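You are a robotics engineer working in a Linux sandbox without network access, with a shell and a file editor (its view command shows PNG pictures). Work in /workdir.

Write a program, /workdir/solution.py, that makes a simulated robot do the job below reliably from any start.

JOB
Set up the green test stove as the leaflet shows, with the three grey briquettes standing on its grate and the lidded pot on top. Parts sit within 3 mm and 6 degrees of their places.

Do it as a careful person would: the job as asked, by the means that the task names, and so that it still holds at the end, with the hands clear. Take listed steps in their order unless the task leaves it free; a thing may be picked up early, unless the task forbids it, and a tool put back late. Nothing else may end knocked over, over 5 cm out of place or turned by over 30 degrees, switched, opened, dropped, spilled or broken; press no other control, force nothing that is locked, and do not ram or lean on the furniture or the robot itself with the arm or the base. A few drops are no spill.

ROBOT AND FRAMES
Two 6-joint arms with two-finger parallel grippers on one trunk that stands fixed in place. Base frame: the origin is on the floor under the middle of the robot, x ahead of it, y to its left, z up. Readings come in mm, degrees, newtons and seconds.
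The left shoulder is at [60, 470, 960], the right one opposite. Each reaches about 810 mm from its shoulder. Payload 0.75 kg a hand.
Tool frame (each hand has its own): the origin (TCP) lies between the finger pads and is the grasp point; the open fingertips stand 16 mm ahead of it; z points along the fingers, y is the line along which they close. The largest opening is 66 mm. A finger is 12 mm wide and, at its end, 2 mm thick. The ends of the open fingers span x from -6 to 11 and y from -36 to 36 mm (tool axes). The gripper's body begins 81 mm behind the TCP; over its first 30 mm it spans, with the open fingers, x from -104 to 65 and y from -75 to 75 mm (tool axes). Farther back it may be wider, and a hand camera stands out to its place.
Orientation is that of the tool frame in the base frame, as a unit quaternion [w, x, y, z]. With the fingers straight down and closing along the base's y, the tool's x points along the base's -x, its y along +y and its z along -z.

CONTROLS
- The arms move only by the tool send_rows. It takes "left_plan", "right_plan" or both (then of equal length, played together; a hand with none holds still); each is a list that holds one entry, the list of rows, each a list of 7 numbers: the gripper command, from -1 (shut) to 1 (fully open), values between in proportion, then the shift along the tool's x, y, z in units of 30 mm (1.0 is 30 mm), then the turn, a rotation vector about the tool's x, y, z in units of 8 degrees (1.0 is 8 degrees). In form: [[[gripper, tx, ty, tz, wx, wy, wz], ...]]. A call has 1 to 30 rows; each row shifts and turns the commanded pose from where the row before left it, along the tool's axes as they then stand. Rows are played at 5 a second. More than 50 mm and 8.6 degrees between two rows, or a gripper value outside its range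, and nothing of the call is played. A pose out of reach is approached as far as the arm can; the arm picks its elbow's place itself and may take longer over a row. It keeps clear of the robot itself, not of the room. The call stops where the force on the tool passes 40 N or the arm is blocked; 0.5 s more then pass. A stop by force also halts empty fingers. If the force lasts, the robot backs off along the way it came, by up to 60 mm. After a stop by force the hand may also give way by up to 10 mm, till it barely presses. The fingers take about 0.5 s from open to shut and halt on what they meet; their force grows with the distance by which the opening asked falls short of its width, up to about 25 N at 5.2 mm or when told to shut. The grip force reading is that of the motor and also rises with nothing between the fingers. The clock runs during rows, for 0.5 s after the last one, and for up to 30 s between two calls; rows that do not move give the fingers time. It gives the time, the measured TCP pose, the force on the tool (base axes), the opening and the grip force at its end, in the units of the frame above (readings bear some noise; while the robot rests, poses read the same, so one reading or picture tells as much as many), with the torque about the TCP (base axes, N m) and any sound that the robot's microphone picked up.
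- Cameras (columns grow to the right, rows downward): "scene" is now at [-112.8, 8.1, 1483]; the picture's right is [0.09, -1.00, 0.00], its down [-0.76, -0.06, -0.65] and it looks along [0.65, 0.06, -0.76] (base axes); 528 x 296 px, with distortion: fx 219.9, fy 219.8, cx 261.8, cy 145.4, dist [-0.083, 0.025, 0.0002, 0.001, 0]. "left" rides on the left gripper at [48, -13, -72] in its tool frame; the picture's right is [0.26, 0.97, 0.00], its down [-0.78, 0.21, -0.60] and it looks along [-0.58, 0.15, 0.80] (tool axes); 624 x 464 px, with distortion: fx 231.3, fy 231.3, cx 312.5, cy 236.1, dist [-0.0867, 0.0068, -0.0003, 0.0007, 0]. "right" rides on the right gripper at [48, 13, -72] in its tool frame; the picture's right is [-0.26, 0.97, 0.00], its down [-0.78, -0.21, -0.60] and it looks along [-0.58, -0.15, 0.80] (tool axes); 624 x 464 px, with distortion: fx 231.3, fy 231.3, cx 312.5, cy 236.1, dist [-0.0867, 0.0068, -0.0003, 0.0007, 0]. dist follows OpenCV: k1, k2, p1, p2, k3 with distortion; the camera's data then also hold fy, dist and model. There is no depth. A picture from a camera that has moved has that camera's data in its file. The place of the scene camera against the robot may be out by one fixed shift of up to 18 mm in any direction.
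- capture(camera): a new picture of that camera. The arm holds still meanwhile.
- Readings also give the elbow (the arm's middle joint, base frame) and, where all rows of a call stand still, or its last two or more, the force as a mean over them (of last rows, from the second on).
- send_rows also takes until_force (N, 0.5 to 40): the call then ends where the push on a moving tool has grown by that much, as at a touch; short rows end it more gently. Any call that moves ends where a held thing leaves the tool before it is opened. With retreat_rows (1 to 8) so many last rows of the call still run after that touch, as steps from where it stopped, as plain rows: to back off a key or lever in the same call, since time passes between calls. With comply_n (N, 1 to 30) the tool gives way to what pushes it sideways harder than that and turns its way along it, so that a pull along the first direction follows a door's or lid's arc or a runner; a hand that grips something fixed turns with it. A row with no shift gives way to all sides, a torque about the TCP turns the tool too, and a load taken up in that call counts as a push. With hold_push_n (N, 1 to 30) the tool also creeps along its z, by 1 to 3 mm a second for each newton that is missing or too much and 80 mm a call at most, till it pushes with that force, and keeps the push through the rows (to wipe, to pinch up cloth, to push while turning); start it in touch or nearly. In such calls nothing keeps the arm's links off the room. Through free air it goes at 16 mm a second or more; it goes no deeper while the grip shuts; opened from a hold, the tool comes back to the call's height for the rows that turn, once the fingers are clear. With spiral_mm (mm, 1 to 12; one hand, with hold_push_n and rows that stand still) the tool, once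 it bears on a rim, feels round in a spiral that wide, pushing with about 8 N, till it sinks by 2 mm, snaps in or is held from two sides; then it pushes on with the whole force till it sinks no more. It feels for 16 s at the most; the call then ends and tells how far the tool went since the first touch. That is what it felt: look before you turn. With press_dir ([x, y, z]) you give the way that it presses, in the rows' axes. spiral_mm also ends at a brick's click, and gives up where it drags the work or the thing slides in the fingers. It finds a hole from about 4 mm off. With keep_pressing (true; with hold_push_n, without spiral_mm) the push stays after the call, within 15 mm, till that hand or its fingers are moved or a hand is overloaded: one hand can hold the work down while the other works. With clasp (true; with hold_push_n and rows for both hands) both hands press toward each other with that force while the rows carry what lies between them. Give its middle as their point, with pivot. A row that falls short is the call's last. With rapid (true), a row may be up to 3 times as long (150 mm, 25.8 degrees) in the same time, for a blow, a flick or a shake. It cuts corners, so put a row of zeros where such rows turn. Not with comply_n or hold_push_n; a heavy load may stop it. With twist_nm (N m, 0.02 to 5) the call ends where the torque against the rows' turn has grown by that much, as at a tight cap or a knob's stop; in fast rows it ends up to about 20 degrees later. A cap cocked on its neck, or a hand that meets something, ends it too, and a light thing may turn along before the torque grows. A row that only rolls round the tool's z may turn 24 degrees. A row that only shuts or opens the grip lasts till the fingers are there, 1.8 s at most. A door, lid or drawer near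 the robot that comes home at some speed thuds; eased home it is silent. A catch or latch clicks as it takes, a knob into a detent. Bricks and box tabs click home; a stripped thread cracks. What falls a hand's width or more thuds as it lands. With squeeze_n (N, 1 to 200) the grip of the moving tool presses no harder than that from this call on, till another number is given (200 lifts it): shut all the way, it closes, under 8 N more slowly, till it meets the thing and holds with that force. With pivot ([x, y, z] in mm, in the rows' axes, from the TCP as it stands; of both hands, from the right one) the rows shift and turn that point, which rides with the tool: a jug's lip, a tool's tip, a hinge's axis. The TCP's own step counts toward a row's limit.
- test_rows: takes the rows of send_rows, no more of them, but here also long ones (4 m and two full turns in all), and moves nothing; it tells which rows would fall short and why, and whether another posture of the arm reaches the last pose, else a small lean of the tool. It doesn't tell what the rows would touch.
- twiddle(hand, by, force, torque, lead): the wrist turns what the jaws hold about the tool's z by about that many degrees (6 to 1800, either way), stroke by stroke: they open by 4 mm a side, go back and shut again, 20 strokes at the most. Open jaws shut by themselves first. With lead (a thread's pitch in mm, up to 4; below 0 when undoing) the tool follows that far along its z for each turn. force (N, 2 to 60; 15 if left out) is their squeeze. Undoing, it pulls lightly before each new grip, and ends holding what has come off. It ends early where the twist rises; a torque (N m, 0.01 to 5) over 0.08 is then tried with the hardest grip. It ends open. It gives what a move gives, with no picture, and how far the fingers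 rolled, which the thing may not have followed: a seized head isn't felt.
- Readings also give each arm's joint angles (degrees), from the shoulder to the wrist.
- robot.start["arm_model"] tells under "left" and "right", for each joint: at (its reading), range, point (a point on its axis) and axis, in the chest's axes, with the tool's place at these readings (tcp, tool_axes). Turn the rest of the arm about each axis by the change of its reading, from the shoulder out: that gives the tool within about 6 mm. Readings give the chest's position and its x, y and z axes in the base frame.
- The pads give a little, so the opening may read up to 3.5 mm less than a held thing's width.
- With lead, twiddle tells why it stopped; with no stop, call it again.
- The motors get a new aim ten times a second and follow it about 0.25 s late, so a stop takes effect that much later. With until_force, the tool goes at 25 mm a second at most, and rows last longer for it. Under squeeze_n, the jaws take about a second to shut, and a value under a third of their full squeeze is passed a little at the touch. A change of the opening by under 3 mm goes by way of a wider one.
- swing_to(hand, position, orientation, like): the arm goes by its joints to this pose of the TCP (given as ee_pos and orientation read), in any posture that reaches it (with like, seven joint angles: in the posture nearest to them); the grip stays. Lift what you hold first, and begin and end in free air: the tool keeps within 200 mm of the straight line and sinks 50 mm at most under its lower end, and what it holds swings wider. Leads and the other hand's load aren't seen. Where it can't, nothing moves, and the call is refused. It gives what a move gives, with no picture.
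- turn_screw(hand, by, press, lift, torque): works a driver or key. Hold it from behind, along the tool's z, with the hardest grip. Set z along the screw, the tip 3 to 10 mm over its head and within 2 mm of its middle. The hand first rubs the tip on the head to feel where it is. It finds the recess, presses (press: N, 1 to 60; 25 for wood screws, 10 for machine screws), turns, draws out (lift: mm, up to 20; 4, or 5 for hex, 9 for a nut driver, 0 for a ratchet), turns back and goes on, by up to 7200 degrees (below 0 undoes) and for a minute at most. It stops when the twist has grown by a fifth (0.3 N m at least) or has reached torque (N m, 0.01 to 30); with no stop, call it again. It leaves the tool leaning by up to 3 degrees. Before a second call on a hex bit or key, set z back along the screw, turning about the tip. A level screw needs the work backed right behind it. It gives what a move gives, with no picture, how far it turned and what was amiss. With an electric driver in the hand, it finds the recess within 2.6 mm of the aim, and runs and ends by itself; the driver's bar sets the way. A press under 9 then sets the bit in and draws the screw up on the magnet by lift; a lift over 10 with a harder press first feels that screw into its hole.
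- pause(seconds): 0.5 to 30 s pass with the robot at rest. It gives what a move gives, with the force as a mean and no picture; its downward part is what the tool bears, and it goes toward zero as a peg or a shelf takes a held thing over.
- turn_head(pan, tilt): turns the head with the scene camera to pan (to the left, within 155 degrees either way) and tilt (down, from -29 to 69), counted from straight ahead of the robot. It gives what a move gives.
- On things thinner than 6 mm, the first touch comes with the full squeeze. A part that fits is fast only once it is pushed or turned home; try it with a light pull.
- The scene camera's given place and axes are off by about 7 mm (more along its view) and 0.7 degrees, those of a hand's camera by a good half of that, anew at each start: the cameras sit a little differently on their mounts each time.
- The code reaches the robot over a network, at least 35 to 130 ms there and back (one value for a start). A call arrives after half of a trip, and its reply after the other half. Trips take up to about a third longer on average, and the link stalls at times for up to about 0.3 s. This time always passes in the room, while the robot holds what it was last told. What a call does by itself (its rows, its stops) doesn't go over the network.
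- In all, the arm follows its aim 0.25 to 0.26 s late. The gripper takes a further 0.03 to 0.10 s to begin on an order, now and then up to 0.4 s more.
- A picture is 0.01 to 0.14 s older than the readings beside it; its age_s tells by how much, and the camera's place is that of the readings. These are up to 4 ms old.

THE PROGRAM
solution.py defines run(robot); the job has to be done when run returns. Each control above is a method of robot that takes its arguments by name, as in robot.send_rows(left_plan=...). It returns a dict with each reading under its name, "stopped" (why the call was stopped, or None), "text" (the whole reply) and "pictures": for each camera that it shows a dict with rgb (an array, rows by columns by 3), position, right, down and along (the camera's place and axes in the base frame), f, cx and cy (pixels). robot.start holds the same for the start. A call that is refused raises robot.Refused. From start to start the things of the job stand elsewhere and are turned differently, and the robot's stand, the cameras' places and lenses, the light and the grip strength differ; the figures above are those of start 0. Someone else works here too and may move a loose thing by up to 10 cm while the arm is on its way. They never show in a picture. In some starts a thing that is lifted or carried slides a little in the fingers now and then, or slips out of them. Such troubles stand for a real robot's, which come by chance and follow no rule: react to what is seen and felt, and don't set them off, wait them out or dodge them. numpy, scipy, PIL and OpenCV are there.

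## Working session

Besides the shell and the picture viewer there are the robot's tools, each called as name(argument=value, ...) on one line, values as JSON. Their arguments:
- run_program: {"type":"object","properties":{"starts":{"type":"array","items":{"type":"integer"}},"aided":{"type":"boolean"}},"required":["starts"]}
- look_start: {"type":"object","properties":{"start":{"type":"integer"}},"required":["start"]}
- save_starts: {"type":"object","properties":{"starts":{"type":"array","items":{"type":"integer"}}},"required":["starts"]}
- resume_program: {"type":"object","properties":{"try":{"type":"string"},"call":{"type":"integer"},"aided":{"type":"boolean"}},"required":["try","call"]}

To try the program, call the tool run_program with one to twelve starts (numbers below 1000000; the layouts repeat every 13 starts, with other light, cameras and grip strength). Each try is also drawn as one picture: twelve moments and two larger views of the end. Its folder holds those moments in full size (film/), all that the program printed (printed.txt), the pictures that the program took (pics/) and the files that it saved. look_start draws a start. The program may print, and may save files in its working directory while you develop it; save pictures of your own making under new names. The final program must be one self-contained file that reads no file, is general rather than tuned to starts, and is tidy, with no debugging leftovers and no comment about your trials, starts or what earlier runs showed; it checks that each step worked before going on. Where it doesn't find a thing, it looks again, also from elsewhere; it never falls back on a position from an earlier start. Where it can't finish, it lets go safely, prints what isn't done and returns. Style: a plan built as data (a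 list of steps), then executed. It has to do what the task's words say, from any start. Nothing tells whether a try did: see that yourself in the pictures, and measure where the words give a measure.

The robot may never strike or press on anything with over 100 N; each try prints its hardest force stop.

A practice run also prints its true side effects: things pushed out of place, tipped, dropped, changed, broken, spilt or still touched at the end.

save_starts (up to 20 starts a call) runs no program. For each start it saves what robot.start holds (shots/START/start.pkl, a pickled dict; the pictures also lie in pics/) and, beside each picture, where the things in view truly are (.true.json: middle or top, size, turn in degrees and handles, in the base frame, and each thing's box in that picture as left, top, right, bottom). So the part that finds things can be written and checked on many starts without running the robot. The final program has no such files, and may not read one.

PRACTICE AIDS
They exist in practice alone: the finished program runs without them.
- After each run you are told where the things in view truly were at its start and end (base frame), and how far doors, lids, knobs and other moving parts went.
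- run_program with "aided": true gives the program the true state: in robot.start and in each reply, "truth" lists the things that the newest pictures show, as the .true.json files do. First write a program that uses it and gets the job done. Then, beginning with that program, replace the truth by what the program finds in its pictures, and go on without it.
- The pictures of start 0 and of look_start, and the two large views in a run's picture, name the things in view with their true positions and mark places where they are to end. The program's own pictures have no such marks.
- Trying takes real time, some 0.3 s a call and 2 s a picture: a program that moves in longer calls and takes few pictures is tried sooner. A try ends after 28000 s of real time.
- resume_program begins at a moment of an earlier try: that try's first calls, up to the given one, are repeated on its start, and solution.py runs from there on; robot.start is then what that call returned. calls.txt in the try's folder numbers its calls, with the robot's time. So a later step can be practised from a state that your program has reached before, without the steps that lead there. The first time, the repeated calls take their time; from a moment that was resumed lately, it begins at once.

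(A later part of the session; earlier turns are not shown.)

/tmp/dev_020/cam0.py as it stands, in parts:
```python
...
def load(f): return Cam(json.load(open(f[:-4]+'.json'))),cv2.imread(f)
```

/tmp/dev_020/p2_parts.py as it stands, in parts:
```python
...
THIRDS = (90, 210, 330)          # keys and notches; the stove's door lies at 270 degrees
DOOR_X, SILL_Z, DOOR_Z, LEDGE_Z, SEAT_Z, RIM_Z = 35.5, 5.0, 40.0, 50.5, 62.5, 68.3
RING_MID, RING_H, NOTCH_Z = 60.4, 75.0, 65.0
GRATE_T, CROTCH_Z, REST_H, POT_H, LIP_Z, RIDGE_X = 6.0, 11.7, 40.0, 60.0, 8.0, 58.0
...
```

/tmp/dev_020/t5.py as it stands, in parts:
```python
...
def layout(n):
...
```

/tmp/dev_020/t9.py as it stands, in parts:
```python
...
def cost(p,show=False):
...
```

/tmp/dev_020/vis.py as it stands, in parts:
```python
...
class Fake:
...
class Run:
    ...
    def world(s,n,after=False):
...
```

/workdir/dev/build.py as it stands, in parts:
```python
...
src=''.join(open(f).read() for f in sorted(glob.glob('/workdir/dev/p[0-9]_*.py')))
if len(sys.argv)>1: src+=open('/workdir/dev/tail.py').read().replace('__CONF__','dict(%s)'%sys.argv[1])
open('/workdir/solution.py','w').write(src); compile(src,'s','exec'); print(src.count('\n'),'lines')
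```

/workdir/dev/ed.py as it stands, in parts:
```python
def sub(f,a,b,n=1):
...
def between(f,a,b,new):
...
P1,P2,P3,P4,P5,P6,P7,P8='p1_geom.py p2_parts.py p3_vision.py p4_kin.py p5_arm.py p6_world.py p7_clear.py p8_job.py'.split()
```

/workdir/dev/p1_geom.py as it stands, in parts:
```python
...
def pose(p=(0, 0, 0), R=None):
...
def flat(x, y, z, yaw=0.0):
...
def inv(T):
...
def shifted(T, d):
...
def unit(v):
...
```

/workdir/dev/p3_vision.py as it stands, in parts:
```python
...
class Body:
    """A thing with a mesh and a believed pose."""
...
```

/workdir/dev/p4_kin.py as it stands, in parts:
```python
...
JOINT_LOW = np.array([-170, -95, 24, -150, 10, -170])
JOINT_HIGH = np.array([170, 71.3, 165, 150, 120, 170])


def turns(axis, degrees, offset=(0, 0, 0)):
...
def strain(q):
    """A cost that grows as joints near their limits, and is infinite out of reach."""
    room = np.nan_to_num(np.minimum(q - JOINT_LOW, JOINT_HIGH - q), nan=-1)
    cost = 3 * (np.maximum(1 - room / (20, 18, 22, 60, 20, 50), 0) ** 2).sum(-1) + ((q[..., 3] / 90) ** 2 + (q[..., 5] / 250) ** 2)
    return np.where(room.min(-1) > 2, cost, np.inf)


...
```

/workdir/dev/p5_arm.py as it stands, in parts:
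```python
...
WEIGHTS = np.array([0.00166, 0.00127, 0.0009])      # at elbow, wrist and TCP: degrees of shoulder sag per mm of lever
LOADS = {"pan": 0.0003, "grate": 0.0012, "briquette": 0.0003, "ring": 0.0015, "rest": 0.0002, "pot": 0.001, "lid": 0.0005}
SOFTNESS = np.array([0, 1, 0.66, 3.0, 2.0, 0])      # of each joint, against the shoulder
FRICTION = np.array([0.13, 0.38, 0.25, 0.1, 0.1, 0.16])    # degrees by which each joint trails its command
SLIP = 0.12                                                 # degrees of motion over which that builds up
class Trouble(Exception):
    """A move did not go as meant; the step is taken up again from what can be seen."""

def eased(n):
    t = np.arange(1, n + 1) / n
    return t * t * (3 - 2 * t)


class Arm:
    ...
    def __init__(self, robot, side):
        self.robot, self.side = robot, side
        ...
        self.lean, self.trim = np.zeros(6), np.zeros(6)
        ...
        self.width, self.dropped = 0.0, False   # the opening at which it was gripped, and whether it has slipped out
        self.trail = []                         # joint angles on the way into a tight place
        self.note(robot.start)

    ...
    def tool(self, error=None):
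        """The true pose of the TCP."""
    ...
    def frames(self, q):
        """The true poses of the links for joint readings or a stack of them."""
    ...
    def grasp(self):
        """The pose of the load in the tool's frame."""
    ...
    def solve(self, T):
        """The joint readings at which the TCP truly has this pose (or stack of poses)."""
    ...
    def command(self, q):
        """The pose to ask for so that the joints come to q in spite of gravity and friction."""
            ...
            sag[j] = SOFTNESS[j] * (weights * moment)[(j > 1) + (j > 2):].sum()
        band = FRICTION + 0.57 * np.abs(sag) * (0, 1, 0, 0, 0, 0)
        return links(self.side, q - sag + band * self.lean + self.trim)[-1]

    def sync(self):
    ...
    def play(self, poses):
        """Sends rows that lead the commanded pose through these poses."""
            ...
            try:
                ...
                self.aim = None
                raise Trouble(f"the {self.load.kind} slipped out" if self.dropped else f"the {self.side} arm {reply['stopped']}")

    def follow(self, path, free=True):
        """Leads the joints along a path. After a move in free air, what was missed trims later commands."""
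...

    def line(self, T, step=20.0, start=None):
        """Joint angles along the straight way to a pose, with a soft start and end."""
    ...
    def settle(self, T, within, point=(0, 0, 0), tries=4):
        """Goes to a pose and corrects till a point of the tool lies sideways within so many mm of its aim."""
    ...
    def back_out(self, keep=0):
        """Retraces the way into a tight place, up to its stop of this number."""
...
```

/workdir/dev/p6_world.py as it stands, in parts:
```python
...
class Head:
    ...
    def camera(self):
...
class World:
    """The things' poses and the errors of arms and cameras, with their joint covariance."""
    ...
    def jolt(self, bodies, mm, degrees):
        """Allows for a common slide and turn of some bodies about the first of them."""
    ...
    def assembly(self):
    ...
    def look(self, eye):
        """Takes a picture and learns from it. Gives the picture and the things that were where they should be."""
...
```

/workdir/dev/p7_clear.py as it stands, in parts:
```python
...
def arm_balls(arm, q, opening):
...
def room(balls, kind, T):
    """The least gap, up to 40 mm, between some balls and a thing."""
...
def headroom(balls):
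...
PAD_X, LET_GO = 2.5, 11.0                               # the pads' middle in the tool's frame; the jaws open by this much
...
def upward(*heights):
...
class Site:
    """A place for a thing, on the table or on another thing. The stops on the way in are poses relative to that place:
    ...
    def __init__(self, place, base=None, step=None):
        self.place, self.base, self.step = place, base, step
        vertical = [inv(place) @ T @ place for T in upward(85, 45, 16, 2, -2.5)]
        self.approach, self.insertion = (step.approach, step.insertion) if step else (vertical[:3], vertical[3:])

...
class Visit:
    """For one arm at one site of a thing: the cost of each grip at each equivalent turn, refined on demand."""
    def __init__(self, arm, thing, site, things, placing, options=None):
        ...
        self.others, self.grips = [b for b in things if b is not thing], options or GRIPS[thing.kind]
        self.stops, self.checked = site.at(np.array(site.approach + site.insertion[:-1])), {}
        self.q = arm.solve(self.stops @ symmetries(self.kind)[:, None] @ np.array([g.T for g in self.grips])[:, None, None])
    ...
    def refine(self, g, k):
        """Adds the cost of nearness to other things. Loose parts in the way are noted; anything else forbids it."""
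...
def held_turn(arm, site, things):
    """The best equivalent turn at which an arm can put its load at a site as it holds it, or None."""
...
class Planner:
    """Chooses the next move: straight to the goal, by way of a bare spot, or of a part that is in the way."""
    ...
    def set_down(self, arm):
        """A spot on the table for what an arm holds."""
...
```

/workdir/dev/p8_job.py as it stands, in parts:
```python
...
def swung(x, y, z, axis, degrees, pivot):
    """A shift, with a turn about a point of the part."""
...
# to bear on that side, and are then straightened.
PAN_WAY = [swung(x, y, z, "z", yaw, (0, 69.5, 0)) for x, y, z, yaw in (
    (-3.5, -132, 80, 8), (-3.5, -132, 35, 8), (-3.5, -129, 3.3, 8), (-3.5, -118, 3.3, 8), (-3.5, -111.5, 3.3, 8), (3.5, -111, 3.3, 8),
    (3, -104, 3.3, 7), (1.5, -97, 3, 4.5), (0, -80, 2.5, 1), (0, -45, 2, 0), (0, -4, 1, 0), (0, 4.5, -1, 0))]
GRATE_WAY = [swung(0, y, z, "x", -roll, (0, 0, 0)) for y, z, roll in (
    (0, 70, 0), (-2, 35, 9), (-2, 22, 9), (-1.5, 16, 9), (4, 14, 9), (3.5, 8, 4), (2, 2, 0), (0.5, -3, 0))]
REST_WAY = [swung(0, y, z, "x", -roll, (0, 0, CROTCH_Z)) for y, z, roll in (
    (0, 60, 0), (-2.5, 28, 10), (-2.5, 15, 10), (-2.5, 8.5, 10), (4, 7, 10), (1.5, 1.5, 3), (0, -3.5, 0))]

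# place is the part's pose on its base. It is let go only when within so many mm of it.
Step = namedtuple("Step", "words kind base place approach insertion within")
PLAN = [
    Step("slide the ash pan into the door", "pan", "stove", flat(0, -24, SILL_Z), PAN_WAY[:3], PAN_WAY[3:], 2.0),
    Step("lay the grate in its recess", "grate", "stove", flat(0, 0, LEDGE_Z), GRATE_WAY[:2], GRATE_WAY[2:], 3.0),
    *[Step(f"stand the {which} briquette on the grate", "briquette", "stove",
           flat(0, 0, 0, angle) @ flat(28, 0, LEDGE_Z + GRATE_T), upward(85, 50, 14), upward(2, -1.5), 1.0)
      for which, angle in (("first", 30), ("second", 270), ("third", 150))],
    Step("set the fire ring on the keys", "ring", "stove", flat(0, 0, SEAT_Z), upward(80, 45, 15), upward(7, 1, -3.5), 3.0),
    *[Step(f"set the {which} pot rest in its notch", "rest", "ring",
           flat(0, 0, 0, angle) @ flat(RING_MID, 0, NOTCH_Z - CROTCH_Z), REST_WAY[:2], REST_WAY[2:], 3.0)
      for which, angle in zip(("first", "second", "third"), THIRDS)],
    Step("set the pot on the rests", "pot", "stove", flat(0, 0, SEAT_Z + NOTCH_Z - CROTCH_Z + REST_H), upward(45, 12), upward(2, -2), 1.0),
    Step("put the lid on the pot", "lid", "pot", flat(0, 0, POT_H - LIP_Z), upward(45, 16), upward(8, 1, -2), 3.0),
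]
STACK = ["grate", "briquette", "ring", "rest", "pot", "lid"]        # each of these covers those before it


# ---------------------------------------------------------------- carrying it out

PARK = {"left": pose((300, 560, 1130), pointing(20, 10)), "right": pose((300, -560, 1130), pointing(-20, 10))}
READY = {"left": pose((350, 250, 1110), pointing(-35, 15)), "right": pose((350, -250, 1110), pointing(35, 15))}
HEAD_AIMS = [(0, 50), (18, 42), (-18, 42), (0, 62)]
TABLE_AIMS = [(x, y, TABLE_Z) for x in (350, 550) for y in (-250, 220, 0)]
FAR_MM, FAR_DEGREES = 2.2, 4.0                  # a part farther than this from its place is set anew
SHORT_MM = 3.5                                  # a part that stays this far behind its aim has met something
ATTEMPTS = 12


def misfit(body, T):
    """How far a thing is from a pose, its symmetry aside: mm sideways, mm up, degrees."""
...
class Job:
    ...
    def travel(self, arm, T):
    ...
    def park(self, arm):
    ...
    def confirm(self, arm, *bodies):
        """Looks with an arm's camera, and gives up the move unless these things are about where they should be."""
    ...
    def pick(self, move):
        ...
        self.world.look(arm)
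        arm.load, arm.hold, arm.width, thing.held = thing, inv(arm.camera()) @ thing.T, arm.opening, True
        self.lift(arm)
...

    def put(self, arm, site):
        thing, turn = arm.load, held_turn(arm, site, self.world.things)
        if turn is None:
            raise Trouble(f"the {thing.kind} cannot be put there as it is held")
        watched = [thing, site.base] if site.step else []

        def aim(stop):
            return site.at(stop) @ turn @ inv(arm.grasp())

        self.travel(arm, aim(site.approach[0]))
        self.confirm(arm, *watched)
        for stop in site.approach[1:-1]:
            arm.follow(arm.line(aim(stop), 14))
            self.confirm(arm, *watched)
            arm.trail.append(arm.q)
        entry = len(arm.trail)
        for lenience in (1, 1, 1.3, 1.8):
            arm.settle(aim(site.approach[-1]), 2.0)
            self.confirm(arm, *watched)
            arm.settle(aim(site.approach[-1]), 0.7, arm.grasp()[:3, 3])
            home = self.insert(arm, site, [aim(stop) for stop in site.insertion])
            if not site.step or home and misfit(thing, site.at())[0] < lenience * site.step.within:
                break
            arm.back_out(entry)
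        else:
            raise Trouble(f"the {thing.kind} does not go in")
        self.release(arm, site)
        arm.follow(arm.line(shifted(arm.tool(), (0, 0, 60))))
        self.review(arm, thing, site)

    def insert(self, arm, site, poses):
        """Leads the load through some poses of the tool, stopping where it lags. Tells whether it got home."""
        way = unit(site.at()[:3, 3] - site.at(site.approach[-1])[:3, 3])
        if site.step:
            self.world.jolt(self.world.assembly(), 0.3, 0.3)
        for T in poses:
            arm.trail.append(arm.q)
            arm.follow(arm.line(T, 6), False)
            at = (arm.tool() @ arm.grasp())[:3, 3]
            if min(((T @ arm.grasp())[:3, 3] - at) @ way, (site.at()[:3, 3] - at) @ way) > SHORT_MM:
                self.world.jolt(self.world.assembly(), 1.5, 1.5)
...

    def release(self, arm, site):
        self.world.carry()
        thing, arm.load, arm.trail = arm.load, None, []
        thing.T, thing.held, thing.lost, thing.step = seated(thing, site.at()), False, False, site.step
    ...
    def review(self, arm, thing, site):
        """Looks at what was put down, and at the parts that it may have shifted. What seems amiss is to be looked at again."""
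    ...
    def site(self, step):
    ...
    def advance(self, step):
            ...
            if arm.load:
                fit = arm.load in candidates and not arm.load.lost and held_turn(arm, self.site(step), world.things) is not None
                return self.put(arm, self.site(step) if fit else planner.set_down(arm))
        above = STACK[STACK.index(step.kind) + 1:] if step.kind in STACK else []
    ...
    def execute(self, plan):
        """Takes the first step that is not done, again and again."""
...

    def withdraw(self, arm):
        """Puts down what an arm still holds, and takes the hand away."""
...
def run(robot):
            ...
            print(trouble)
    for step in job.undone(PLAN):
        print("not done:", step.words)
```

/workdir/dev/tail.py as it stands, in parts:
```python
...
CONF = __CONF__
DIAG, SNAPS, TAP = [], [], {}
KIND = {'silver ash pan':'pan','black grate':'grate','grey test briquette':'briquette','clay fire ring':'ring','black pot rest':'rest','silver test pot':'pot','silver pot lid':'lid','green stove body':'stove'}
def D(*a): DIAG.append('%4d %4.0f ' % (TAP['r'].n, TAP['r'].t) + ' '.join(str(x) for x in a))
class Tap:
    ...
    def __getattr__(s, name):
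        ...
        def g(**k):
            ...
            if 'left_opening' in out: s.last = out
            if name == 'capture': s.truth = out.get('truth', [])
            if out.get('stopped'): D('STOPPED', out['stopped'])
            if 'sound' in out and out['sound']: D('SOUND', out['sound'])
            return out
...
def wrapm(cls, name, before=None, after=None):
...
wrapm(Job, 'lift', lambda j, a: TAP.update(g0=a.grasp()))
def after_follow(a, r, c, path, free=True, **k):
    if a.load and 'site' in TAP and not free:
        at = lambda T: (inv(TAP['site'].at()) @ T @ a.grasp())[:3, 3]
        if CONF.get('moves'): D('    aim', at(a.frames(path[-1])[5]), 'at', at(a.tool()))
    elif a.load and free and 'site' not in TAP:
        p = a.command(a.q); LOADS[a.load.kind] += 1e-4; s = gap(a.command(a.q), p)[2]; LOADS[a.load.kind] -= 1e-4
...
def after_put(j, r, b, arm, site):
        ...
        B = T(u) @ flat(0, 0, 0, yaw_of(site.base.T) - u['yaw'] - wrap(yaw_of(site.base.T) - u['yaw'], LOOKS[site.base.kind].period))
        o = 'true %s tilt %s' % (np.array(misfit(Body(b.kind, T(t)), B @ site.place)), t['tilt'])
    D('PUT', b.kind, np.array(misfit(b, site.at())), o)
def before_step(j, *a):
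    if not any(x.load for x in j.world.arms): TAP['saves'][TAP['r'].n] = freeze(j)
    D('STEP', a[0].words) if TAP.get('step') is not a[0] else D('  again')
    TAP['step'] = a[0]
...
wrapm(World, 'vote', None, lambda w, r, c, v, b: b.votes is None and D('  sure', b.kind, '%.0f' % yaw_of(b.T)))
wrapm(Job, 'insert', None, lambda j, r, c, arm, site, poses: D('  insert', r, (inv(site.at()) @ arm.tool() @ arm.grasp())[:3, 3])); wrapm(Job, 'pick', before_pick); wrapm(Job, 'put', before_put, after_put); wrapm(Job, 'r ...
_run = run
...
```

```bash
cd /workdir && cat dev/p6_world.py
```

```text
# ---------------------------------------------------------------- what is where

# For each kind: how many there are, its colour family, the radius and height of that patch of colour,
# the turn after which it looks the same (0: any) and the least score at which a sighting is believed.
Look = namedtuple("Look", "count family radius height period least")
LOOKS = {"stove": Look(1, "green", 75, 50, 360, 0.25), "leaflet": Look(1, "pale", 170, 130, 360, 0.26),
         "ring": Look(1, "clay", 65, 55, 120, 0.22), "pan": Look(1, "pale", 42, 22, 360, 0.33),
         "lid": Look(1, "pale", 55, 10, 0, 0.38), "pot": Look(1, "pale", 50, 55, 180, 0.33),
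         "grate": Look(1, "dark", 50, 8, 0, 0.4), "briquette": Look(3, "dark", 24, 35, 0, 0.42),
         "rest": Look(3, "dark", 16, 22, 180, 0.42)}
ON_TABLE = (15, 15, 0.3, 0.1, 0.1, 10)          # doubts: mm and degrees
PUT_DOWN = (1.5, 1.5, 0.5, 0.3, 0.3, 2)
SLID = np.array([3, 1, 3, 3, 8, 3])             # between the pads, in the tool's axes
ASTRAY = np.array([7, 7, 6, 8, 8, 8])
FALLEN = {"briquette": [pose((-33, 0, 17.7), rot("y", 90))], "rest": [pose((0, 20, 7.9), rot("x", 90))]}
CAMERA_NOISE = (0.2, 0.2, 0.2, 0.08, 0.08, 0.08)
SURE = 28.0                                     # the lead in evidence that settles a yaw
CELL = 5.0
FIELD = np.stack(np.meshgrid(np.arange(130, 900, CELL), np.arange(-560, 860, CELL), indexing="ij"), -1)


def spread(pivot, doubt, T):
    """The covariance of a pose's twist, given doubts along and about the axes of a pivot that carries it."""
    A = np.array([gap(T, pivot @ nudged(np.eye(4), 0.01 * e) @ inv(pivot) @ T) / 0.01 for e in np.diag(doubt)])
    return A.T @ A


class Head:
    """The scene camera, with the error of its given pose."""

    DOUBT = (12, 12, 12, 0.7, 0.7, 0.7)
    side, load = "scene", None

    def __init__(self):
        self.given, self.error = np.eye(4), np.zeros(6)

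    def correct(self, step):
        self.error = self.error + step

    def camera(self):
        return nudged(self.given, self.error)

    def slope(self, of):
        return np.eye(6)


class World:
    """The things' poses and the errors of arms and cameras, with their joint covariance."""

    def __init__(self, robot):
        self.robot, self.things = robot, []
        self.upset = set()                      # the kinds of which one may have fallen over
        self.P, self.rows = np.zeros((0, 0)), {}
        self.head = Head()
        self.arms = [Arm(robot, side) for side in ("left", "right")]
        for eye in (self.head, *self.arms):
            self.reset(eye, eye.DOUBT)

    def reset(self, owner, doubt):
        if owner not in self.rows:
            self.rows[owner] = len(self.P) + np.arange(len(doubt))
            self.P = np.pad(self.P, (0, len(doubt)))
        rows = self.rows[owner]
        self.P[rows], self.P[:, rows] = 0, 0
        self.loosen(owner, doubt)

    def loosen(self, owner, doubt):
        rows = self.rows[owner][:len(doubt)]
        self.P[rows, rows] += np.square(doubt)

    def jolt(self, bodies, mm, degrees):
        """Allows for a common slide and turn of some bodies about the first of them."""
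        A = np.zeros((len(self.P), 3))
        for body in bodies:
            x, y = np.radians(body.T[:2, 3] - bodies[0].T[:2, 3])
            A[self.rows[body][[0, 1, 5]]] = [(1, 0, -y), (0, 1, x), (0, 0, 1)]
        self.P += A * np.square([mm, mm, degrees]) @ A.T

    def assembly(self):
        return [b for b in self.things if b.kind == "stove"] + [b for b in self.things if b.step]

    def doubt(self, owner):
        return np.sqrt(np.diag(self.P)[self.rows[owner]])

    def prior(self, eye, bodies):
        """How the twists of some bodies and of a camera follow from the errors, and their covariance."""
        A, noise = np.zeros((6 * len(bodies) + 6, len(self.P))), []
        for i, body in enumerate(bodies):
            if body.kind == "fingers":
                A[6 * i:6 * i + 6, self.rows[eye]] = eye.slope(eye.tool)
            else:
                A[6 * i:6 * i + 6, self.rows[body]] = np.eye(6)
            blur = body.mesh.rough * (0.4 + 0.004 * norm(body.T[:3, 3] - eye.camera()[:3, 3]))
            noise += (blur,) * 3 + (0.3, 0.3, 1.2 * blur)
        A[-6:, self.rows[eye]] = eye.slope(eye.camera)
        return A, A @ self.P @ A.T + np.diag(np.square(noise + list(CAMERA_NOISE)))

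    def fuse(self, eye, view, bodies, least=0.45, learn=True):
        """Fits bodies in a picture and corrects all errors by those that match. Gives these bodies."""
        homes, start = {b: b.T for b in [*self.things, *bodies]}, view.T
        while bodies:
            A, S = self.prior(eye, bodies)
            after = view.fit(bodies, self.things, S)
            moved = np.concatenate([gap(homes[b], b.T) for b in bodies] + [gap(eye.camera(), view.T)])
            good = [b for b in bodies if b.match > least and b.seen > 12]
            for body, T in homes.items():
                body.T = T
            if good == bodies:
                gain = np.linalg.solve(S, A @ self.P).T
                step = gain @ moved
                for owner, rows in self.rows.items():
                    owner.correct(step[rows])
                if learn:
                    self.P -= gain @ (S - after) @ gain.T
                    self.P = (self.P + self.P.T) / 2
                break
            bodies, view.T = good, start
        view.T = eye.camera()
        self.carry()
        return bodies

    def carry(self):
        for arm in self.arms:
            if arm.load:
                arm.load.T = arm.camera() @ arm.hold

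    def picture(self, eye):
        """A new picture, with the camera where it is believed to be and the hand masked out."""
        view = View(self.robot.capture(camera=eye.side)["pictures"][eye.side])
        if eye is self.head:
            eye.given = view.T
        else:
            eye.q = joints(eye.side, view.T @ inv(eye.nominal))
            self.loosen(eye, 0.012 * math.sqrt(eye.travel) * np.array([0.4, 0.5, 0.5, 1, 1, 1]))
            eye.travel = 0.0
            view.T = eye.camera()
            self.carry()
            if eye.checks and eye.opening > 60:
                eye.checks -= 1
                self.fuse(eye, view, [Body("fingers", eye.tool(), finger_mesh(eye.opening, FINGER[:3]))], 0.3)
            view.free[view.silhouette(hand_mesh(eye.opening), eye.tool(), 4)] = 0
        view.T = eye.camera()
        return view

    def look(self, eye):
        """Takes a picture and learns from it. Gives the picture and the things that were where they should be."""
        view = self.picture(eye)
        for body in self.things:
            body.match, body.seen = 0.0, 0
        if eye.load:
            eye.load.lost = not self.refit(view, eye.load, eye.tool(), SLID)
            eye.hold = inv(view.T) @ eye.load.T
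        near = [b for b in self.things if not b.held and (eye is self.head or norm(b.T[:3, 3] - view.T[:3, 3]) < 520)]
        edges = [e for e in view.edges(near, self.things) if len(e.points) > 15]
        shown = [e.body for e in edges]
        if edges and min(view.leeway(e, self.prior(eye, [e.body])[1]) for e in edges) > 4:
            view.T = inv(view.search(shown, self.things, view.T, self.prior(eye, [])[1])) @ view.T
            self.fuse(eye, view, shown, learn=False)
        if any(b.votes is not None for b in shown):
            for body in self.fuse(eye, view, shown, 0.35, learn=False):
                if body.votes is not None:
                    self.vote(view, body)
        return view, self.fuse(eye, view, shown)

    def refit(self, view, body, pivot, doubt):
        """Seeks a body round its pose and moves it if it then suits the picture clearly better. Tells whether it suits."""
        view.rate([body], self.things)
        home, camera, seen = body.T, view.T, body.seen
        best = (max(body.match + 0.25 * body.mesh.rough, 0.52), home)
        for width in (0, 1, 2.5) if body.match < 0.8 and seen > 12 else ():
            body.T = home
            if width:
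                body.T = view.search([body], self.things, pivot, spread(pivot, width * doubt, pivot)) @ home
            view.fit([body], self.things, block_diag(spread(pivot, 0.4 * doubt, body.T), 1e-6 * np.eye(6)))
            view.T = camera
            unlikely = 0.025 * norm(gap(np.eye(4), inv(pivot) @ body.T @ inv(home) @ pivot) / doubt) ** 2
            best = max(best, (body.match * (body.seen > 0.5 * seen) - unlikely, body.T), key=lambda entry: entry[0])
        body.T = best[1]
        view.rate([body], self.things)
        return body.match > 0.4 or seen <= 12

    def vote(self, view, body):
        """Turns a nearly round thing to the yaw that all pictures so far speak for."""
        period = LOOKS[body.kind].period
        yaws = np.arange(0, period, 2.5)
        body.votes = 0.7 * body.votes + view.evidence(body, self.things, yaws)
        best = yaws[body.votes.argmax()]
        body.T = nudged(body.T, (0, 0, 0, 0, 0, wrap(best - yaw_of(body.T), period)))
        self.loosen(body, (0, 0, 0, 0, 0, 3))
        if body.votes.max() > body.votes[np.abs(wrap(yaws - best, period)) > 10].max() + SURE:
            body.votes = None

    def sightings(self, view, kind, others):
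        """Poses at which a kind of thing seems to be on the table, best first."""
        look, colours = LOOKS[kind], view.colours()
        stances = [np.eye(4), *FALLEN.get(kind, [])[:kind in self.upset]]
        unexplained = colours[look.family].copy()
        for body in others:
            unexplained &= ~view.silhouette(body.mesh, body.T, 1)
        rays = view.rays(np.dstack([FIELD, np.full(FIELD.shape[:2], TABLE_Z + look.height)]))
        shown = view.shows(rays)
        patch, table = (view.sample(m.astype(np.float32), rays) * shown for m in (unexplained, colours["table"]))
        narrow, wide = 0.65 * look.radius / CELL, 1.4 * look.radius / CELL + 2
        blob = cv2.GaussianBlur(patch, (0, 0), narrow) - cv2.GaussianBlur(patch, (0, 0), wide)
        blob *= np.minimum(cv2.GaussianBlur(table, (0, 0), wide) / (0.45 - look.radius / 500), 1) ** 2
        found = []
        for _ in range(4 * look.count + 1):
            if blob.max() < 0.02:
                break
            x, y = FIELD[np.unravel_index(blob.argmax(), blob.shape)]
            blob *= np.linalg.norm(FIELD - (x, y), axis=2) > 1.3 * look.radius
            for stance in stances:
                body = Body(kind, flat(x, y, TABLE_Z) @ stance)
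                period = look.period if stance[2, 2] > 0.99 else 360
                body.T = view.scan(body, others, 12 + 0.5 * look.radius, np.arange(0, period or 1, min(15, 700 / look.radius)))[1]
                camera = view.T
                view.fit([body], others, np.diag(np.square([4, 4, 0.3, 0.1, 0.1, 6, 0.3, 0.3, 2, 0.1, 0.1, 0.1])))
                view.T = camera
                edge = view.edges([body], others)[0]
                whole = len(view.edges([body], anywhere=True)[0].points)
                if len(edge.points) > max(12, 0.4 * whole):
                    found.append((body.match * view.scores(edge, body.T[None], 1)[0], body.T))
        return [T for score, T in sorted(found, key=lambda entry: -entry[0]) if score > look.least]

    def of_kind(self, kind):
        return [b for b in self.things if b.kind == kind]

    def lies_about(self, body):
        """Whether a body is a part that is on the table, and not in or on the stove."""
        return (body.kind not in ("stove", "leaflet") and not body.held and body.T[2, 3] < TABLE_Z + 25
                and all(norm(body.T[:3, 3] - stove.T[:3, 3]) > 85 for stove in self.of_kind("stove")))

    def missing(self):
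        return [kind for kind, look in LOOKS.items() if len(self.of_kind(kind)) < look.count]

    def forget(self, body):
        self.things.remove(body)
        self.upset.add(body.kind)

    def census(self, view, kinds=tuple(LOOKS)):
        """Adds the things that are missing, as far as a picture shows them."""
        for kind in [k for k in self.missing() if k in kinds]:
            for T in self.sightings(view, kind, self.things):
                middles = [apply(b.T, (0, 0, 20)) for b in self.things]
                if kind in self.missing() and all(norm(middle - apply(T, (0, 0, 20))) > 22 for middle in middles):
                    body = Body(kind, T)
                    self.things.append(body)
                    self.reset(body, ON_TABLE)
                    if kind in ("stove", "ring", "pot"):
                        body.votes = 0.0
                        self.vote(view, body)

    def relocate(self, eye, view):
        """Seeks the stove, with all that is on it, far round its old place."""
        group = self.assembly()
        homes = [b.T for b in group]
        motion = view.search(group, self.things, group[0].T, np.diag(np.square((45, 45, 0, 0, 0, 12))))
        for body in group:
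            body.T = motion @ body.T
        self.jolt(group, 5, 8)
        group[0].lost = group[0] not in self.fuse(eye, view, group, 0.5)
        for body, home in zip(group, homes):
            body.T = home if group[0].lost else body.T

    def bare(self, view):
        """For each cell of the field: how far the table reaches round it with nothing on it but known parts."""
        table = view.colours()["table"]
        for body in self.things:
            if body.kind != "leaflet":
                table |= view.silhouette(body.mesh, body.T, 2)
        rays = view.rays(np.dstack([FIELD, np.full(FIELD.shape[:2], TABLE_Z)]))
        table = (view.sample(table.astype(np.float32), rays) > 0.4) & view.shows(rays)
        table = cv2.morphologyEx(np.pad(table, 6).astype(np.uint8), cv2.MORPH_CLOSE, np.ones((4, 4), np.uint8))
        table &= np.roll(table, 6, 0)           # the table's front face has the colour of its top
        return CELL * cv2.distanceTransform(table, cv2.DIST_L2, 5)[6:-6, 6:-6]
```

```bash
cd /workdir && cat dev/ed.py && rm -rf /tmp/dev_022 && cp -r dev /tmp/dev_022 && cat > /tmp/e.py <<'E'
exec(open('dev/ed.py').read())
sub(P4,'''JOINT_HIGH = np.array([170, 71.3, 165, 150, 120, 170])
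''','''JOINT_HIGH = np.array([170, 71.3, 165, 150, 120, 170])
STRETCHED = 60.0        # with the elbow straighter than this, the joints' friction reads as a large force
''')
sub(P4,'''    """A cost that grows as joints near their limits, and is infinite out of reach."""''','''    """A cost that grows as joints near their limits and the arm stretches, and is infinite out of reach."""''')
sub(P4,'''    return np.where(room.min(-1) > 2, cost, np.inf)''','''    return np.where(room.min(-1) > 2, cost + (np.maximum(STRETCHED - q[..., 2], 0) / 12) ** 2, np.inf)''')
sub(P5,'''LOADS = {"pan": 0.0003, "grate": 0.0012, "briquette": 0.0003, "ring": 0.0015, "rest": 0.0002, "pot": 0.001, "lid": 0.0005}''','''LOADS = {"pan": 0.0005, "grate": 0.001, "briquette": 0.0003, "ring": 0.001, "rest": 0.0003, "pot": 0.0005, "lid": 0.0003}''')
sub(P5,'[0, 1, 0.66, 3.0','[0, 1, 0.7, 3.0')
sub(P5,'[0.13, 0.38, 0.25, 0.1','[0.13, 0.42, 0.29, 0.1')
sub(P5,'FRICTION + 0.57 *','FRICTION + 0.52 *')
sub(P5,'''def eased(n):''','''class Stopped(Trouble):
    """The robot cut a move short."""


def eased(n):''')
sub(P5,'''                raise Trouble(f"the {self.load.kind} slipped out" if self.dropped else f"the {self.side} arm {reply['stopped']}")''','''                if self.dropped:
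                    raise Trouble(f"the {self.load.kind} slipped out")
                raise Stopped(f"the {self.side} arm {reply['stopped']}")''')
between(P5,'    def follow(self','    def line(self','''    def lead(self, start, path):
        """Leads the joints' aim from a start along a path."""
        if not np.isfinite(path).all():
            raise Trouble(f"the way leads out of the {self.side} arm's reach")
        if self.aim is None:
            self.sync()
        path, poses = np.r_[[start], path], []
        for i in range(int(len(path) == 2), len(path)):
            ahead = path[min(i + 2, len(path) - 1)] - path[max(i - 1, 0)]
            self.lean = np.clip(ahead / SLIP + self.lean * (len(path) > 2), -1, 1)
            poses.append(self.command(path[i]))
        self.lean[1] = 0                        # else the shoulder creeps on
        self.travel += np.abs(np.diff(path, axis=0)).max(1).sum()
        self.play(poses + [poses[-1], self.command(path[-1])])

    def follow(self, path, free=True):
        """Goes along a path, and on after a stop that mere friction explains. What is missed in free air trims later commands."""
        for left in (2, 1, 0):
            try:
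                self.lead(self.q, path)
                break
            except Stopped:
                if not left or self.q[2] > STRETCHED:
                    raise
                path = path[np.abs(path - self.q).max(1).argmin():]
        if free:
            self.trim = np.clip(self.trim + 0.2 * np.clip(path[-1] - self.q, -0.6, 0.6), -1.5, 1.5)

''')
between(P8,'PAN_WAY = [','STACK = [','''PAN_WAY = [swung(x, y, z, "z", yaw, (0, 69.5, 0)) for x, y, z, yaw in (
    (-3.5, -132, 80, 8), (-3.5, -132, 35, 8), (-3.5, -129, 4, 8), (-3.5, -116, 4, 8), (-3.5, -111.5, 4, 8), (3.5, -111, 3.5, 8),
    (3, -104, 3.3, 7), (1.5, -97, 3, 4.5), (0, -80, 2.5, 1), (0, -45, 2, 0), (0, -5, 0.5, 0), (0, 2.5, -1, 0))]
GRATE_WAY = [swung(0, y, z, "x", -roll, (0, 0, 0)) for y, z, roll in (
    (0, 70, 0), (-2, 35, 9), (-2, 22, 9), (-1.5, 16, 9), (4, 14, 9), (3.5, 8, 4), (2, 2, 0), (0.5, -3, 0))]
REST_WAY = [swung(0, y, z, "x", -roll, (0, 0, CROTCH_Z)) for y, z, roll in (
    (0, 60, 0), (-3, 28, 8), (-3, 11, 8), (-3, 3, 8), (5, 2.5, 8), (1, -5, 0))]

# A Way leads a part to its place. It may lag by give mm as it goes in; further tries are shifted by multiples of dither;
# it is let go only when within so many mm of the place.
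Way = namedtuple("Way", "approach insertion give dither within")
WAYS = {
    "pan": Way(PAN_WAY[:3], PAN_WAY[3:], 3.5, (0, 0, 1.8), 2.0),
    "grate": Way(GRATE_WAY[:2], GRATE_WAY[2:], 3.5, (1.2, 0, 0), 3.0),
    "briquette": Way(upward(80, 45, 14), upward(2, -2.5), 3.5, (0, 0, 0), 1.1),
    "ring": Way(upward(80, 45, 15), upward(7, 1, -3.5), 3.5, (0.7, 0.7, 0), 3.0),
    "rest": Way(REST_WAY[:2], REST_WAY[2:], 9.0, (0.8, -1.2, 0), 3.0),
    "pot": Way(upward(45, 12), upward(2, -2.5), 3.5, (0, 0, 0), 1.1),
    "lid": Way(upward(45, 16), upward(8, 1, -2.5), 3.5, (0.7, 0.7, 0), 3.0),
}

Step = namedtuple("Step", "words kind base place")      # place is the part's pose on its base
PLAN = [
    Step("slide the ash pan into the door", "pan", "stove", flat(0, -24, SILL_Z)),
    Step("lay the grate in its recess", "grate", "stove", flat(0, 0, LEDGE_Z)),
    *[Step(f"stand the {which} briquette on the grate", "briquette", "stove", flat(0, 0, 0, angle) @ flat(28, 0, LEDGE_Z + GRATE_T))
      for which, angle in (("first", 30), ("second", 270), ("third", 150))],
    Step("set the fire ring on the keys", "ring", "stove", flat(0, 0, SEAT_Z)),
    *[Step(f"set the {which} pot rest in its notch", "rest", "ring", flat(0, 0, 0, angle) @ flat(RING_MID, 0, NOTCH_Z - CROTCH_Z))
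      for which, angle in zip(("first", "second", "third"), THIRDS)],
    Step("set the pot on the rests", "pot", "stove", flat(0, 0, SEAT_Z + NOTCH_Z - CROTCH_Z + REST_H)),
    Step("put the lid on the pot", "lid", "pot", flat(0, 0, POT_H - LIP_Z)),
]
''')
sub(P8,"# A Way leads a part to its place. It may lag","# A Way leads a part to its place. The part may lag")
sub(P8,"SHORT_MM = 3.5                                  # a part that stays this far behind its aim has met something","SHORT_MM = 3.5                                  # a part that stays this far short of its place is not home")
sub(P7,'''        vertical = [inv(place) @ T @ place for T in upward(85, 45, 16, 2, -2.5)]
        self.approach, self.insertion = (step.approach, step.insertion) if step else (vertical[:3], vertical[3:])''','''        vertical = [inv(place) @ T @ place for T in upward(85, 45, 16, 2, -2.5)]
        self.way = WAYS[step.kind] if step else Way(vertical[:3], vertical[3:], 3.5, (0, 0, 0), np.inf)''')
sub(P7,'site.approach + site.insertion[:-1]','site.way.approach + site.way.insertion[:-1]')
between(P8,'    def put(self','    def release(self','''    def put(self, arm, site):
        thing, way, turn = arm.load, site.way, held_turn(arm, site, self.world.things)
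        if turn is None:
            raise Trouble(f"the {thing.kind} cannot be put there as it is held")
        watched, drift = [thing, site.base] if site.step else [], np.zeros(3)

        def aim(stop, shift=(0, 0, 0)):
            return site.at(pose(shift) @ stop) @ turn @ inv(arm.grasp())

        self.travel(arm, aim(way.approach[0]))
        self.confirm(arm, *watched)
        for stop in way.approach[1:-1]:
            arm.follow(arm.line(aim(stop), 14))
            self.confirm(arm, *watched)
            arm.trail.append(arm.q)
        entry = len(arm.trail)
        for lenience, multiple in TRIES:
            shift = np.multiply(multiple, way.dither) - drift
            arm.settle(aim(way.approach[-1], shift), 2.0)
            self.confirm(arm, *watched)
            arm.settle(aim(way.approach[-1], shift), 0.7, arm.grasp()[:3, 3])
            home = self.insert(arm, site, [aim(stop, shift) for stop in (way.approach[-1], *way.insertion)])
            if not site.step or home and misfit(thing, site.at())[0] < lenience * way.within:
                break
            drift += 0.5 * home * (inv(site.at()) @ thing.T)[:3, 3] * (1, 1, 0)
            arm.back_out(entry)
        else:
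            arm.awkward = True
            raise Trouble(f"the {thing.kind} does not go in")
        self.release(arm, site)
        arm.follow(arm.line(shifted(arm.tool(), (0, 0, 60))))
        self.review(arm, thing, site)

    def insert(self, arm, site, poses):
        """Leads the load from one pose of the tool through some more, stopping where it lags. Tells whether it got home."""
        onward = unit(site.at()[:3, 3] - site.at(site.way.approach[-1])[:3, 3])

        def short_of(T):
            return (T[:3, 3] - (arm.tool() @ arm.grasp())[:3, 3]) @ onward

        if site.step:
            self.world.jolt(self.world.assembly(), 0.3, 0.3)
        for last, T in zip(poses, poses[1:]):
            arm.trail.append(arm.q)
            try:
                arm.lead(arm.solve(last), arm.line(T, 6, last))
                hindered = min(short_of(T @ arm.grasp()), short_of(site.at())) > site.way.give
            except Stopped:
                hindered = True
            if hindered:
                break
        if short_of(site.at()) > SHORT_MM + 1.5:
            self.world.jolt(self.world.assembly(), 1.5, 1.5)
            return False
        self.world.look(arm)
        return short_of(site.at()) < SHORT_MM

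''')
sub(P8,"ATTEMPTS = 12\n","ATTEMPTS = 12\nTRIES = [(1, 0), (1, 1), (1.2, -1), (1.4, 0), (1.7, 2)]     # at putting a part in: lenience and dither\n")
sub(P8,"thing, arm.load, arm.trail = arm.load, None, []","thing, arm.load, arm.trail = arm.load, None, []")
sub(P8,"arm.load, arm.hold, arm.width, thing.held = thing, inv(arm.camera()) @ thing.T, arm.opening, True","arm.load, arm.hold, arm.width = thing, inv(arm.camera()) @ thing.T, arm.opening\n        arm.awkward, thing.held = False, True")
sub(P5,"        self.trail = [] ","        self.awkward = False                    # whether it would not go in as it is held\n        self.trail = [] ")
sub(P8,'''                fit = arm.load in candidates and not arm.load.lost and held_turn(arm, self.site(step), world.things) is not None
''','''                fit = arm.load in candidates and not (arm.load.lost or arm.awkward)
                fit, arm.awkward = fit and held_turn(arm, self.site(step), world.things) is not None, False
''')
between(P8,'    def withdraw(self','    for step in job.undone','''    def withdraw(self):
        """Puts down what the arms still hold, and takes the hands away."""
        for arm in sorted(self.world.arms, key=lambda arm: not arm.load):
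            arm.back_out()
            if arm.load and not arm.dropped:
                self.put(arm, Planner(self.world.arms, self.world.things, self.bare).set_down(arm))
            arm.load = None
            self.park(arm)


def run(robot):
    job = Job(robot)
    for stage, tries in ((job.survey, 2), (lambda: job.execute(PLAN), 1), (job.withdraw, 4)):
        for _ in range(tries):
            try:
                stage()
                break
            except Trouble as trouble:
                print(trouble)
''')
T='dev/tail.py'
sub(T,'''def after_follow(a, r, c, path, free=True, **k):
    if a.load and 'site' in TAP and not free:
        at = lambda T: (inv(TAP['site'].at()) @ T @ a.grasp())[:3, 3]
        if CONF.get('moves'): D('    aim', at(a.frames(path[-1])[5]), 'at', at(a.tool()))
''','''def after_lead(a, r, c, start, path):
    if a.load and TAP.get('inserting'):
        at = lambda T: (inv(TAP['site'].at()) @ T @ a.grasp())[:3, 3]
        D('    aim', at(a.frames(path[-1])[5]), 'at', at(a.tool()), 'q', a.q[1:3].round())
wrapm(Arm, 'lead', None, after_lead)
def after_follow(a, r, c, path, free=True, **k):
    if not free: pass
''')
sub(T,"wrapm(Job, 'insert', None, lambda j, r, c, arm, site, poses: D('  insert', r, (inv(site.at()) @ arm.tool() @ arm.grasp())[:3, 3]))","wrapm(Job, 'insert', lambda *a: TAP.update(inserting=1), lambda j, r, c, arm, site, poses: (TAP.update(inserting=0), D('  insert', arm.load.kind if site.step else 'table', r, (inv(site.at()) @ arm.tool() @ arm.grasp())[:3, 3])))")
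sub(T,"def before_step(j, *a):\n","def before_step(j, *a):\n    TAP['inserting'] = 0\n")
sub(T,'''        o = 'true %s tilt %s' % (np.array(misfit(Body(b.kind, T(t)), B @ site.place)), t['tilt'])
''','''        o = 'true %s tilt %s' % (np.array(misfit(Body(b.kind, T(t)), B @ site.place)), t['tilt'])
        x = -arm.tool()[:3, 0] * (1, 1, 0); x = unit(x); H = np.array([x[:2], (-x[1], x[0])])
        o += ' fwd/left bel %s true %s' % (H @ (b.T - site.at())[:2, 3], H @ (T(t) - B @ site.place)[:2, 3])
''')
sub(T,"            if name == 'capture': s.truth = out.get('truth', [])\n","            if name == 'capture': s.truth = out.get('truth', [])\n            if name == 'capture' and s.n < 12 and k['camera'] == 'scene': D('NAMES', sorted({t['name'] for t in s.truth if t['name'] not in KIND}))\n")
sub(T,"if out.get('stopped'): D('STOPPED', out['stopped'])","if out.get('stopped'): D('STOPPED', out['stopped'][:75], [round(out[h + '_joint angles'][3]) for h in ('left', 'right')])")
E
python3 /tmp/e.py && export OMP_NUM_THREADS=1; (python3 dev/t10.py "" 0 1 2 3 4 5 6 > /tmp/a.txt &  python3 dev/t10.py "" 7 8 9 10 11 12 > /tmp/b.txt; wait); cat /tmp/a.txt /tmp/b.txt
```

```text
def sub(f,a,b,n=1):
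    f='/workdir/dev/'+f; s=open(f).read(); assert s.count(a)==n,(f,a,s.count(a)); open(f,'w').write(s.replace(a,b))
def between(f,a,b,new):
    f='/workdir/dev/'+f; s=open(f).read(); i=s.index(a); j=s.index(b,i) if b else len(s); open(f,'w').write(s[:i]+new+s[j:])
P1,P2,P3,P4,P5,P6,P7,P8='p1_geom.py p2_parts.py p3_vision.py p4_kin.py p5_arm.py p6_world.py p7_clear.py p8_job.py'.split()
0  br:R0/0[84|86,35]>(365,-125) pa:R15/5[139|58,54] gr:L20/1[82|65,42] br:R50/5[84|55,51] br:R40/3[79|58,47] br:L40/3[58|99,54] ri:R0/7[60|65,45]>(325,-30) ri:L0/1[59|65,46] re:L20/3e[108|74,26] re:L20/3[120|89,23] re:L30/5e[123|45,48] po:L35/4[55|87,54] li:R50/5[60|46,59] 6s
1  br:R0/0[82|60,47]>(275,20) pa:R15/3[127|58,54] gr:L20/1[85|65,42] br:R50/5[81|55,51] br:R40/3[83|58,47] br:L10/1[85|73,35] ri:R0/7[61|75,45]>(325,-30) ri:L0/1[59|65,46] re:L20/3[110|50,40] re:L0/2[127|68,34] re:L20/3[122|50,45] po:L20/1[59|75,49] li:R50/5[63|46,58] 5s
2  br:R0/0[91|130,31]>(275,-295) re:R0/0[69|66,46]>(280,5) pa:R15/4[123|58,54] gr:L10/1[85|58,45] br:R50/5[91|55,51] br:R40/4[131|58,47] br:R0/7[70|87,42]>(285,-70) br:L20/1[68|83,45] ri:L30/7[48|77,54] re:L20/3[67|50,47] re:L20/3[133|88,24] re:L20/3[143|50,45] po:L20/3[58|54,50] li:R50/4[67|46,56] 10s
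3  re:R0/0[86|97,36]>(290,-110) pa:R15/4[135|69,49] gr:L20/1[98|63,43] br:R40/3[88|53,49] br:R30/2[109|54,46] br:R0/7[83|84,36]>(230,-35) br:L10/1[74|85,40] ri:R30/6[100|48,46] re:L20/3e[52|86,54] re:L10/2[87|70,36] re:L10/3[134|52,43] po:L0/1[60|66,47] li:R50/3[65|59,57] 7s
4  pa:R15/3[98|64,52] gr:L20/2[58|53,52] br:R50/4[73|55,51] br:R40/3[94|59,46] br:R10/7[59|91,48]>(330,-75) br:L20/1[59|58,49] ri:R35/8[82|45,48] re:L30/4e[72|62,46] re:L10/2[107|50,44] re:L0/12[90|63,47]>(330,15) re:R50/6e[79|58,49] po:L60/12[46|88,66] li:R50/4[64|51,57] 7s
5  br:R0/1[60|60,47]>(405,-60) pa:R15/4[123|58,54] gr:L20/1[86|65,42] br:R50/5[107|55,51] br:R40/3[67|58,50] br:L30/2[58|92,52] ri:R0/7[58|79,46]>(325,-30) ri:L0/1[59|65,46] re:L20/3[100|50,40] re:L0/2[126|68,34] re:L30/3[122|65,39] po:L0/3[51|59,52] li:R50/4[70|46,54] 5s
6  pa:R15/5[118|47,60] gr:L20/1[98|60,45] br:R50/6[108|49,54] br:R40/4[100|51,50] br:R0/7[76|84,39]>(230,-35) br:L10/1[74|94,40] ri:L10/3[49|96,51] re:L10/3[110|76,23] re:L10/2[128|98,16] re:L0/2[132|55,41] po:L0/0[72|68,42] li:R60/5[72|50,57] 3s
7  br:R10/0[73|68,44]>(280,35) pa:R15/3[128|58,54] gr:L20/1[77|65,43] br:R50/4[73|55,51] br:R40/3[93|58,47] br:L10/1[89|73,33] ri:R0/7[63|75,44]>(325,-30) ri:L0/1[59|65,46] re:L20/3[102|50,40] re:L0/3[108|68,34] re:L20/4[137|50,45] po:L35/4[53|57,55] li:R50/4[65|46,57] 5s
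8  br:R0/0[78|94,38]>(440,-260) br:R10/1[63|72,46]>(425,-75) re:L0/0[70|80,44]>(335,70) pa:R30/8[132|47,62] gr:L20/1[60|59,51] br:L40/4[60|83,53] br:R60/7[76|51,57] br:R10/7[67|72,44]>(335,-5) br:L10/1[68|69,43] ri:L35/8[50|66,55] re:L30/3[97|52,40] re:L10/2[105|56,41] re:L30/3[126|61,41] po:L25/5e[48|95,55] li:R50/10[52|73,63]>(370,-60) li:L20/1[58|62,52] 14s
9  re:R0/1[75|67,45]>(280,0) pa:R15/4[76|58,54] gr:L20/1[86|65,42] br:R50/5[88|55,51] br:R40/3[127|58,47] br:R0/7[76|81,39]>(315,-65) br:L20/1[65|83,46] ri:R0/7[63|67,44]>(355,-45) ri:L0/1[60|65,45] re:L10/3e[78|61,40] re:L10/2[104|57,40] re:L20/5[135|50,45] po:L35/5e[61|106,52] li:R50/5[68|46,56] 6s
10  br:R0/0[77|57,48]>(275,25) pa:R15/3[91|58,54] gr:L10/1[87|58,45] br:R50/4[75|55,51] br:R40/3[94|58,47] br:L10/1[87|73,34] ri:R0/7[61|65,45]>(325,-30) ri:L0/1[59|65,46] re:L20/3[100|50,40] re:L10/4e[124|62,39] re:L20/3[134|50,45] po:L40/4[55|61,56] li:R50/5[59|46,59] 5s
11  pa:R15/3[136|84,41] gr:L10/1[95|58,44] br:R30/2[96|58,44] br:R20/1[124|58,42] br:R0/7[90|92,32]>(235,-65) br:L10/1[63|74,46] ri:R20/4[101|55,41] re:L10/3[103|47,40] re:L0/1[108|64,36] re:L20/3[124|50,45] po:L25/4e[59|96,50] li:R40/2[69|62,52] 3s
12  pa:R15/7[45|43,62] gr:L20/1[63|59,50] br:R60/7[79|45,60] br:R50/4[104|53,52] br:R0/7[73|69,43]>(330,-35) br:L10/1[59|58,48] ri:R0/7[58|77,46]>(375,-30) ri:L10/2[65|63,43] re:L20/3e[116|59,35] re:L10/2[121|67,35] re:L30/4[106|48,48] po:L35/16[36|63,63]>(380,-75) po:L20/1[56|56,51] li:R60/6[61|46,61] 7sTraceback (most recent call last):
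  File "/tmp/e.py", line 176, in <module>
    sub(T,'''def after_follow(a, r, c, path, free=True, **k):
    ~~~^^^^^^^^^^^^^^^^^^^^^^^^^^^^^^^^^^^^^^^^^^^^^^^^^^^^^^
        if a.load and 'site' in TAP and not free:
        ^^^^^^^^^^^^^^^^^^^^^^^^^^^^^^^^^^^^^^^^^
    ...<8 lines>...
        if not free: pass
        ^^^^^^^^^^^^^^^^^
    ''')
    ^^^^
  File "<string>", line 2, in sub
FileNotFoundError: [Errno 2] No such file or directory: '/workdir/dev/dev/tail.py'
```

```bash
cd /workdir && python3 - <<'E'
s=open('/tmp/e.py').read()
exec("exec(open('dev/ed.py').read())\n"+s[s.index("T='dev/tail.py'"):].replace("T='dev/tail.py'","T='tail.py'"))
E
cat > /tmp/q.py <<'E'
exec(open('dev/t5.py').read().split("if __name__")[0])
for n in (1,6,8,12):
  W=World(Fake(st)); S,B=layout(n); step=PLAN[0]; site=Site(step.place,S,step); pan=[b for b in B if b.kind=='pan'][0]
  for arm in W.arms:
    v=Visit(arm,pan,site,[S],True); o=''
    for g,grip in enumerate(v.grips):
        c=v.cost[g,0]
        if np.isfinite(c):
            v.refine(g,0); hand=arm_balls(arm,v.q[g,0],grip.width+LET_GO)
            o+=' %d:%.1f/%.1f(r%.1f h%.0f q%.0f,%.0f,%.0f)'%(g*5-10,c,v.cost[g,0],room(hand,'stove',S.T),headroom(hand),v.q[g,0,:,1].max(),v.q[g,0,:,2].min(),v.q[g,0,:,4].min())
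    print(n,arm.side,o)
E
python3 /tmp/q.py
```

```text
1 left  -10:1.6/inf(r-13.3 h11 q58,46,64) -5:3.1/inf(r-10.9 h11 q60,40,64) 0:6.2/inf(r-8.3 h11 q62,34,65)
1 right  5:4.7/inf(r-5.5 h11 q64,38,47) 10:1.0/inf(r-2.5 h10 q58,50,40) 15:0.0/1.4(r0.6 h10 q54,58,32) 20:0.2/1.2(r3.7 h10 q51,65,24) 25:1.4/2.4(r3.4 h10 q49,72,17)
6 left  -10:0.2/inf(r-13.3 h11 q43,76,52) -5:0.2/inf(r-10.9 h11 q44,73,52) 0:0.2/inf(r-8.3 h11 q46,69,53) 5:0.3/inf(r-5.5 h11 q47,66,55) 10:0.3/inf(r-2.5 h10 q50,62,57) 15:0.4/1.8(r0.6 h10 q52,58,59) 20:0.6/1.6(r3.7 h10 q55,54,62) 25:1.2/2.2(r3.4 h10 q58,49,65) 30:2.4/3.5(r2.4 h10 q61,44,68) 35:5.0/6.3(r1.4 h10 q65,37,72)
6 right  10:6.0/inf(r-2.5 h10 q65,36,43) 15:1.5/2.9(r0.6 h10 q60,47,36) 20:0.2/1.1(r3.7 h10 q56,56,28) 25:0.7/1.6(r3.4 h10 q53,63,21) 30:1.9/3.1(r2.4 h10 q51,69,15) 45:6.3/inf(r-0.4 h11 q48,82,13) 50:7.6/inf(r-1.1 h12 q48,85,17)
8 left  -10:0.4/inf(r-13.3 h11 q54,55,64) -5:0.7/inf(r-10.9 h11 q55,52,64) 0:1.2/inf(r-8.3 h11 q57,48,64) 5:1.9/inf(r-5.5 h11 q58,44,65) 10:3.4/inf(r-2.5 h10 q61,40,65) 15:6.0/7.4(r0.6 h10 q63,34,66) 20:11.1/12.1(r3.7 h10 q67,27,68)
8 right  25:6.5/7.5(r3.4 h10 q67,36,26) 30:1.9/3.1(r2.4 h10 q62,47,18)
12 left 
12 right  15:2.9/4.3(r0.6 h10 q62,43,36) 20:0.6/1.5(r3.7 h10 q58,53,28) 25:0.8/1.8(r3.4 h10 q54,60,20)
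```

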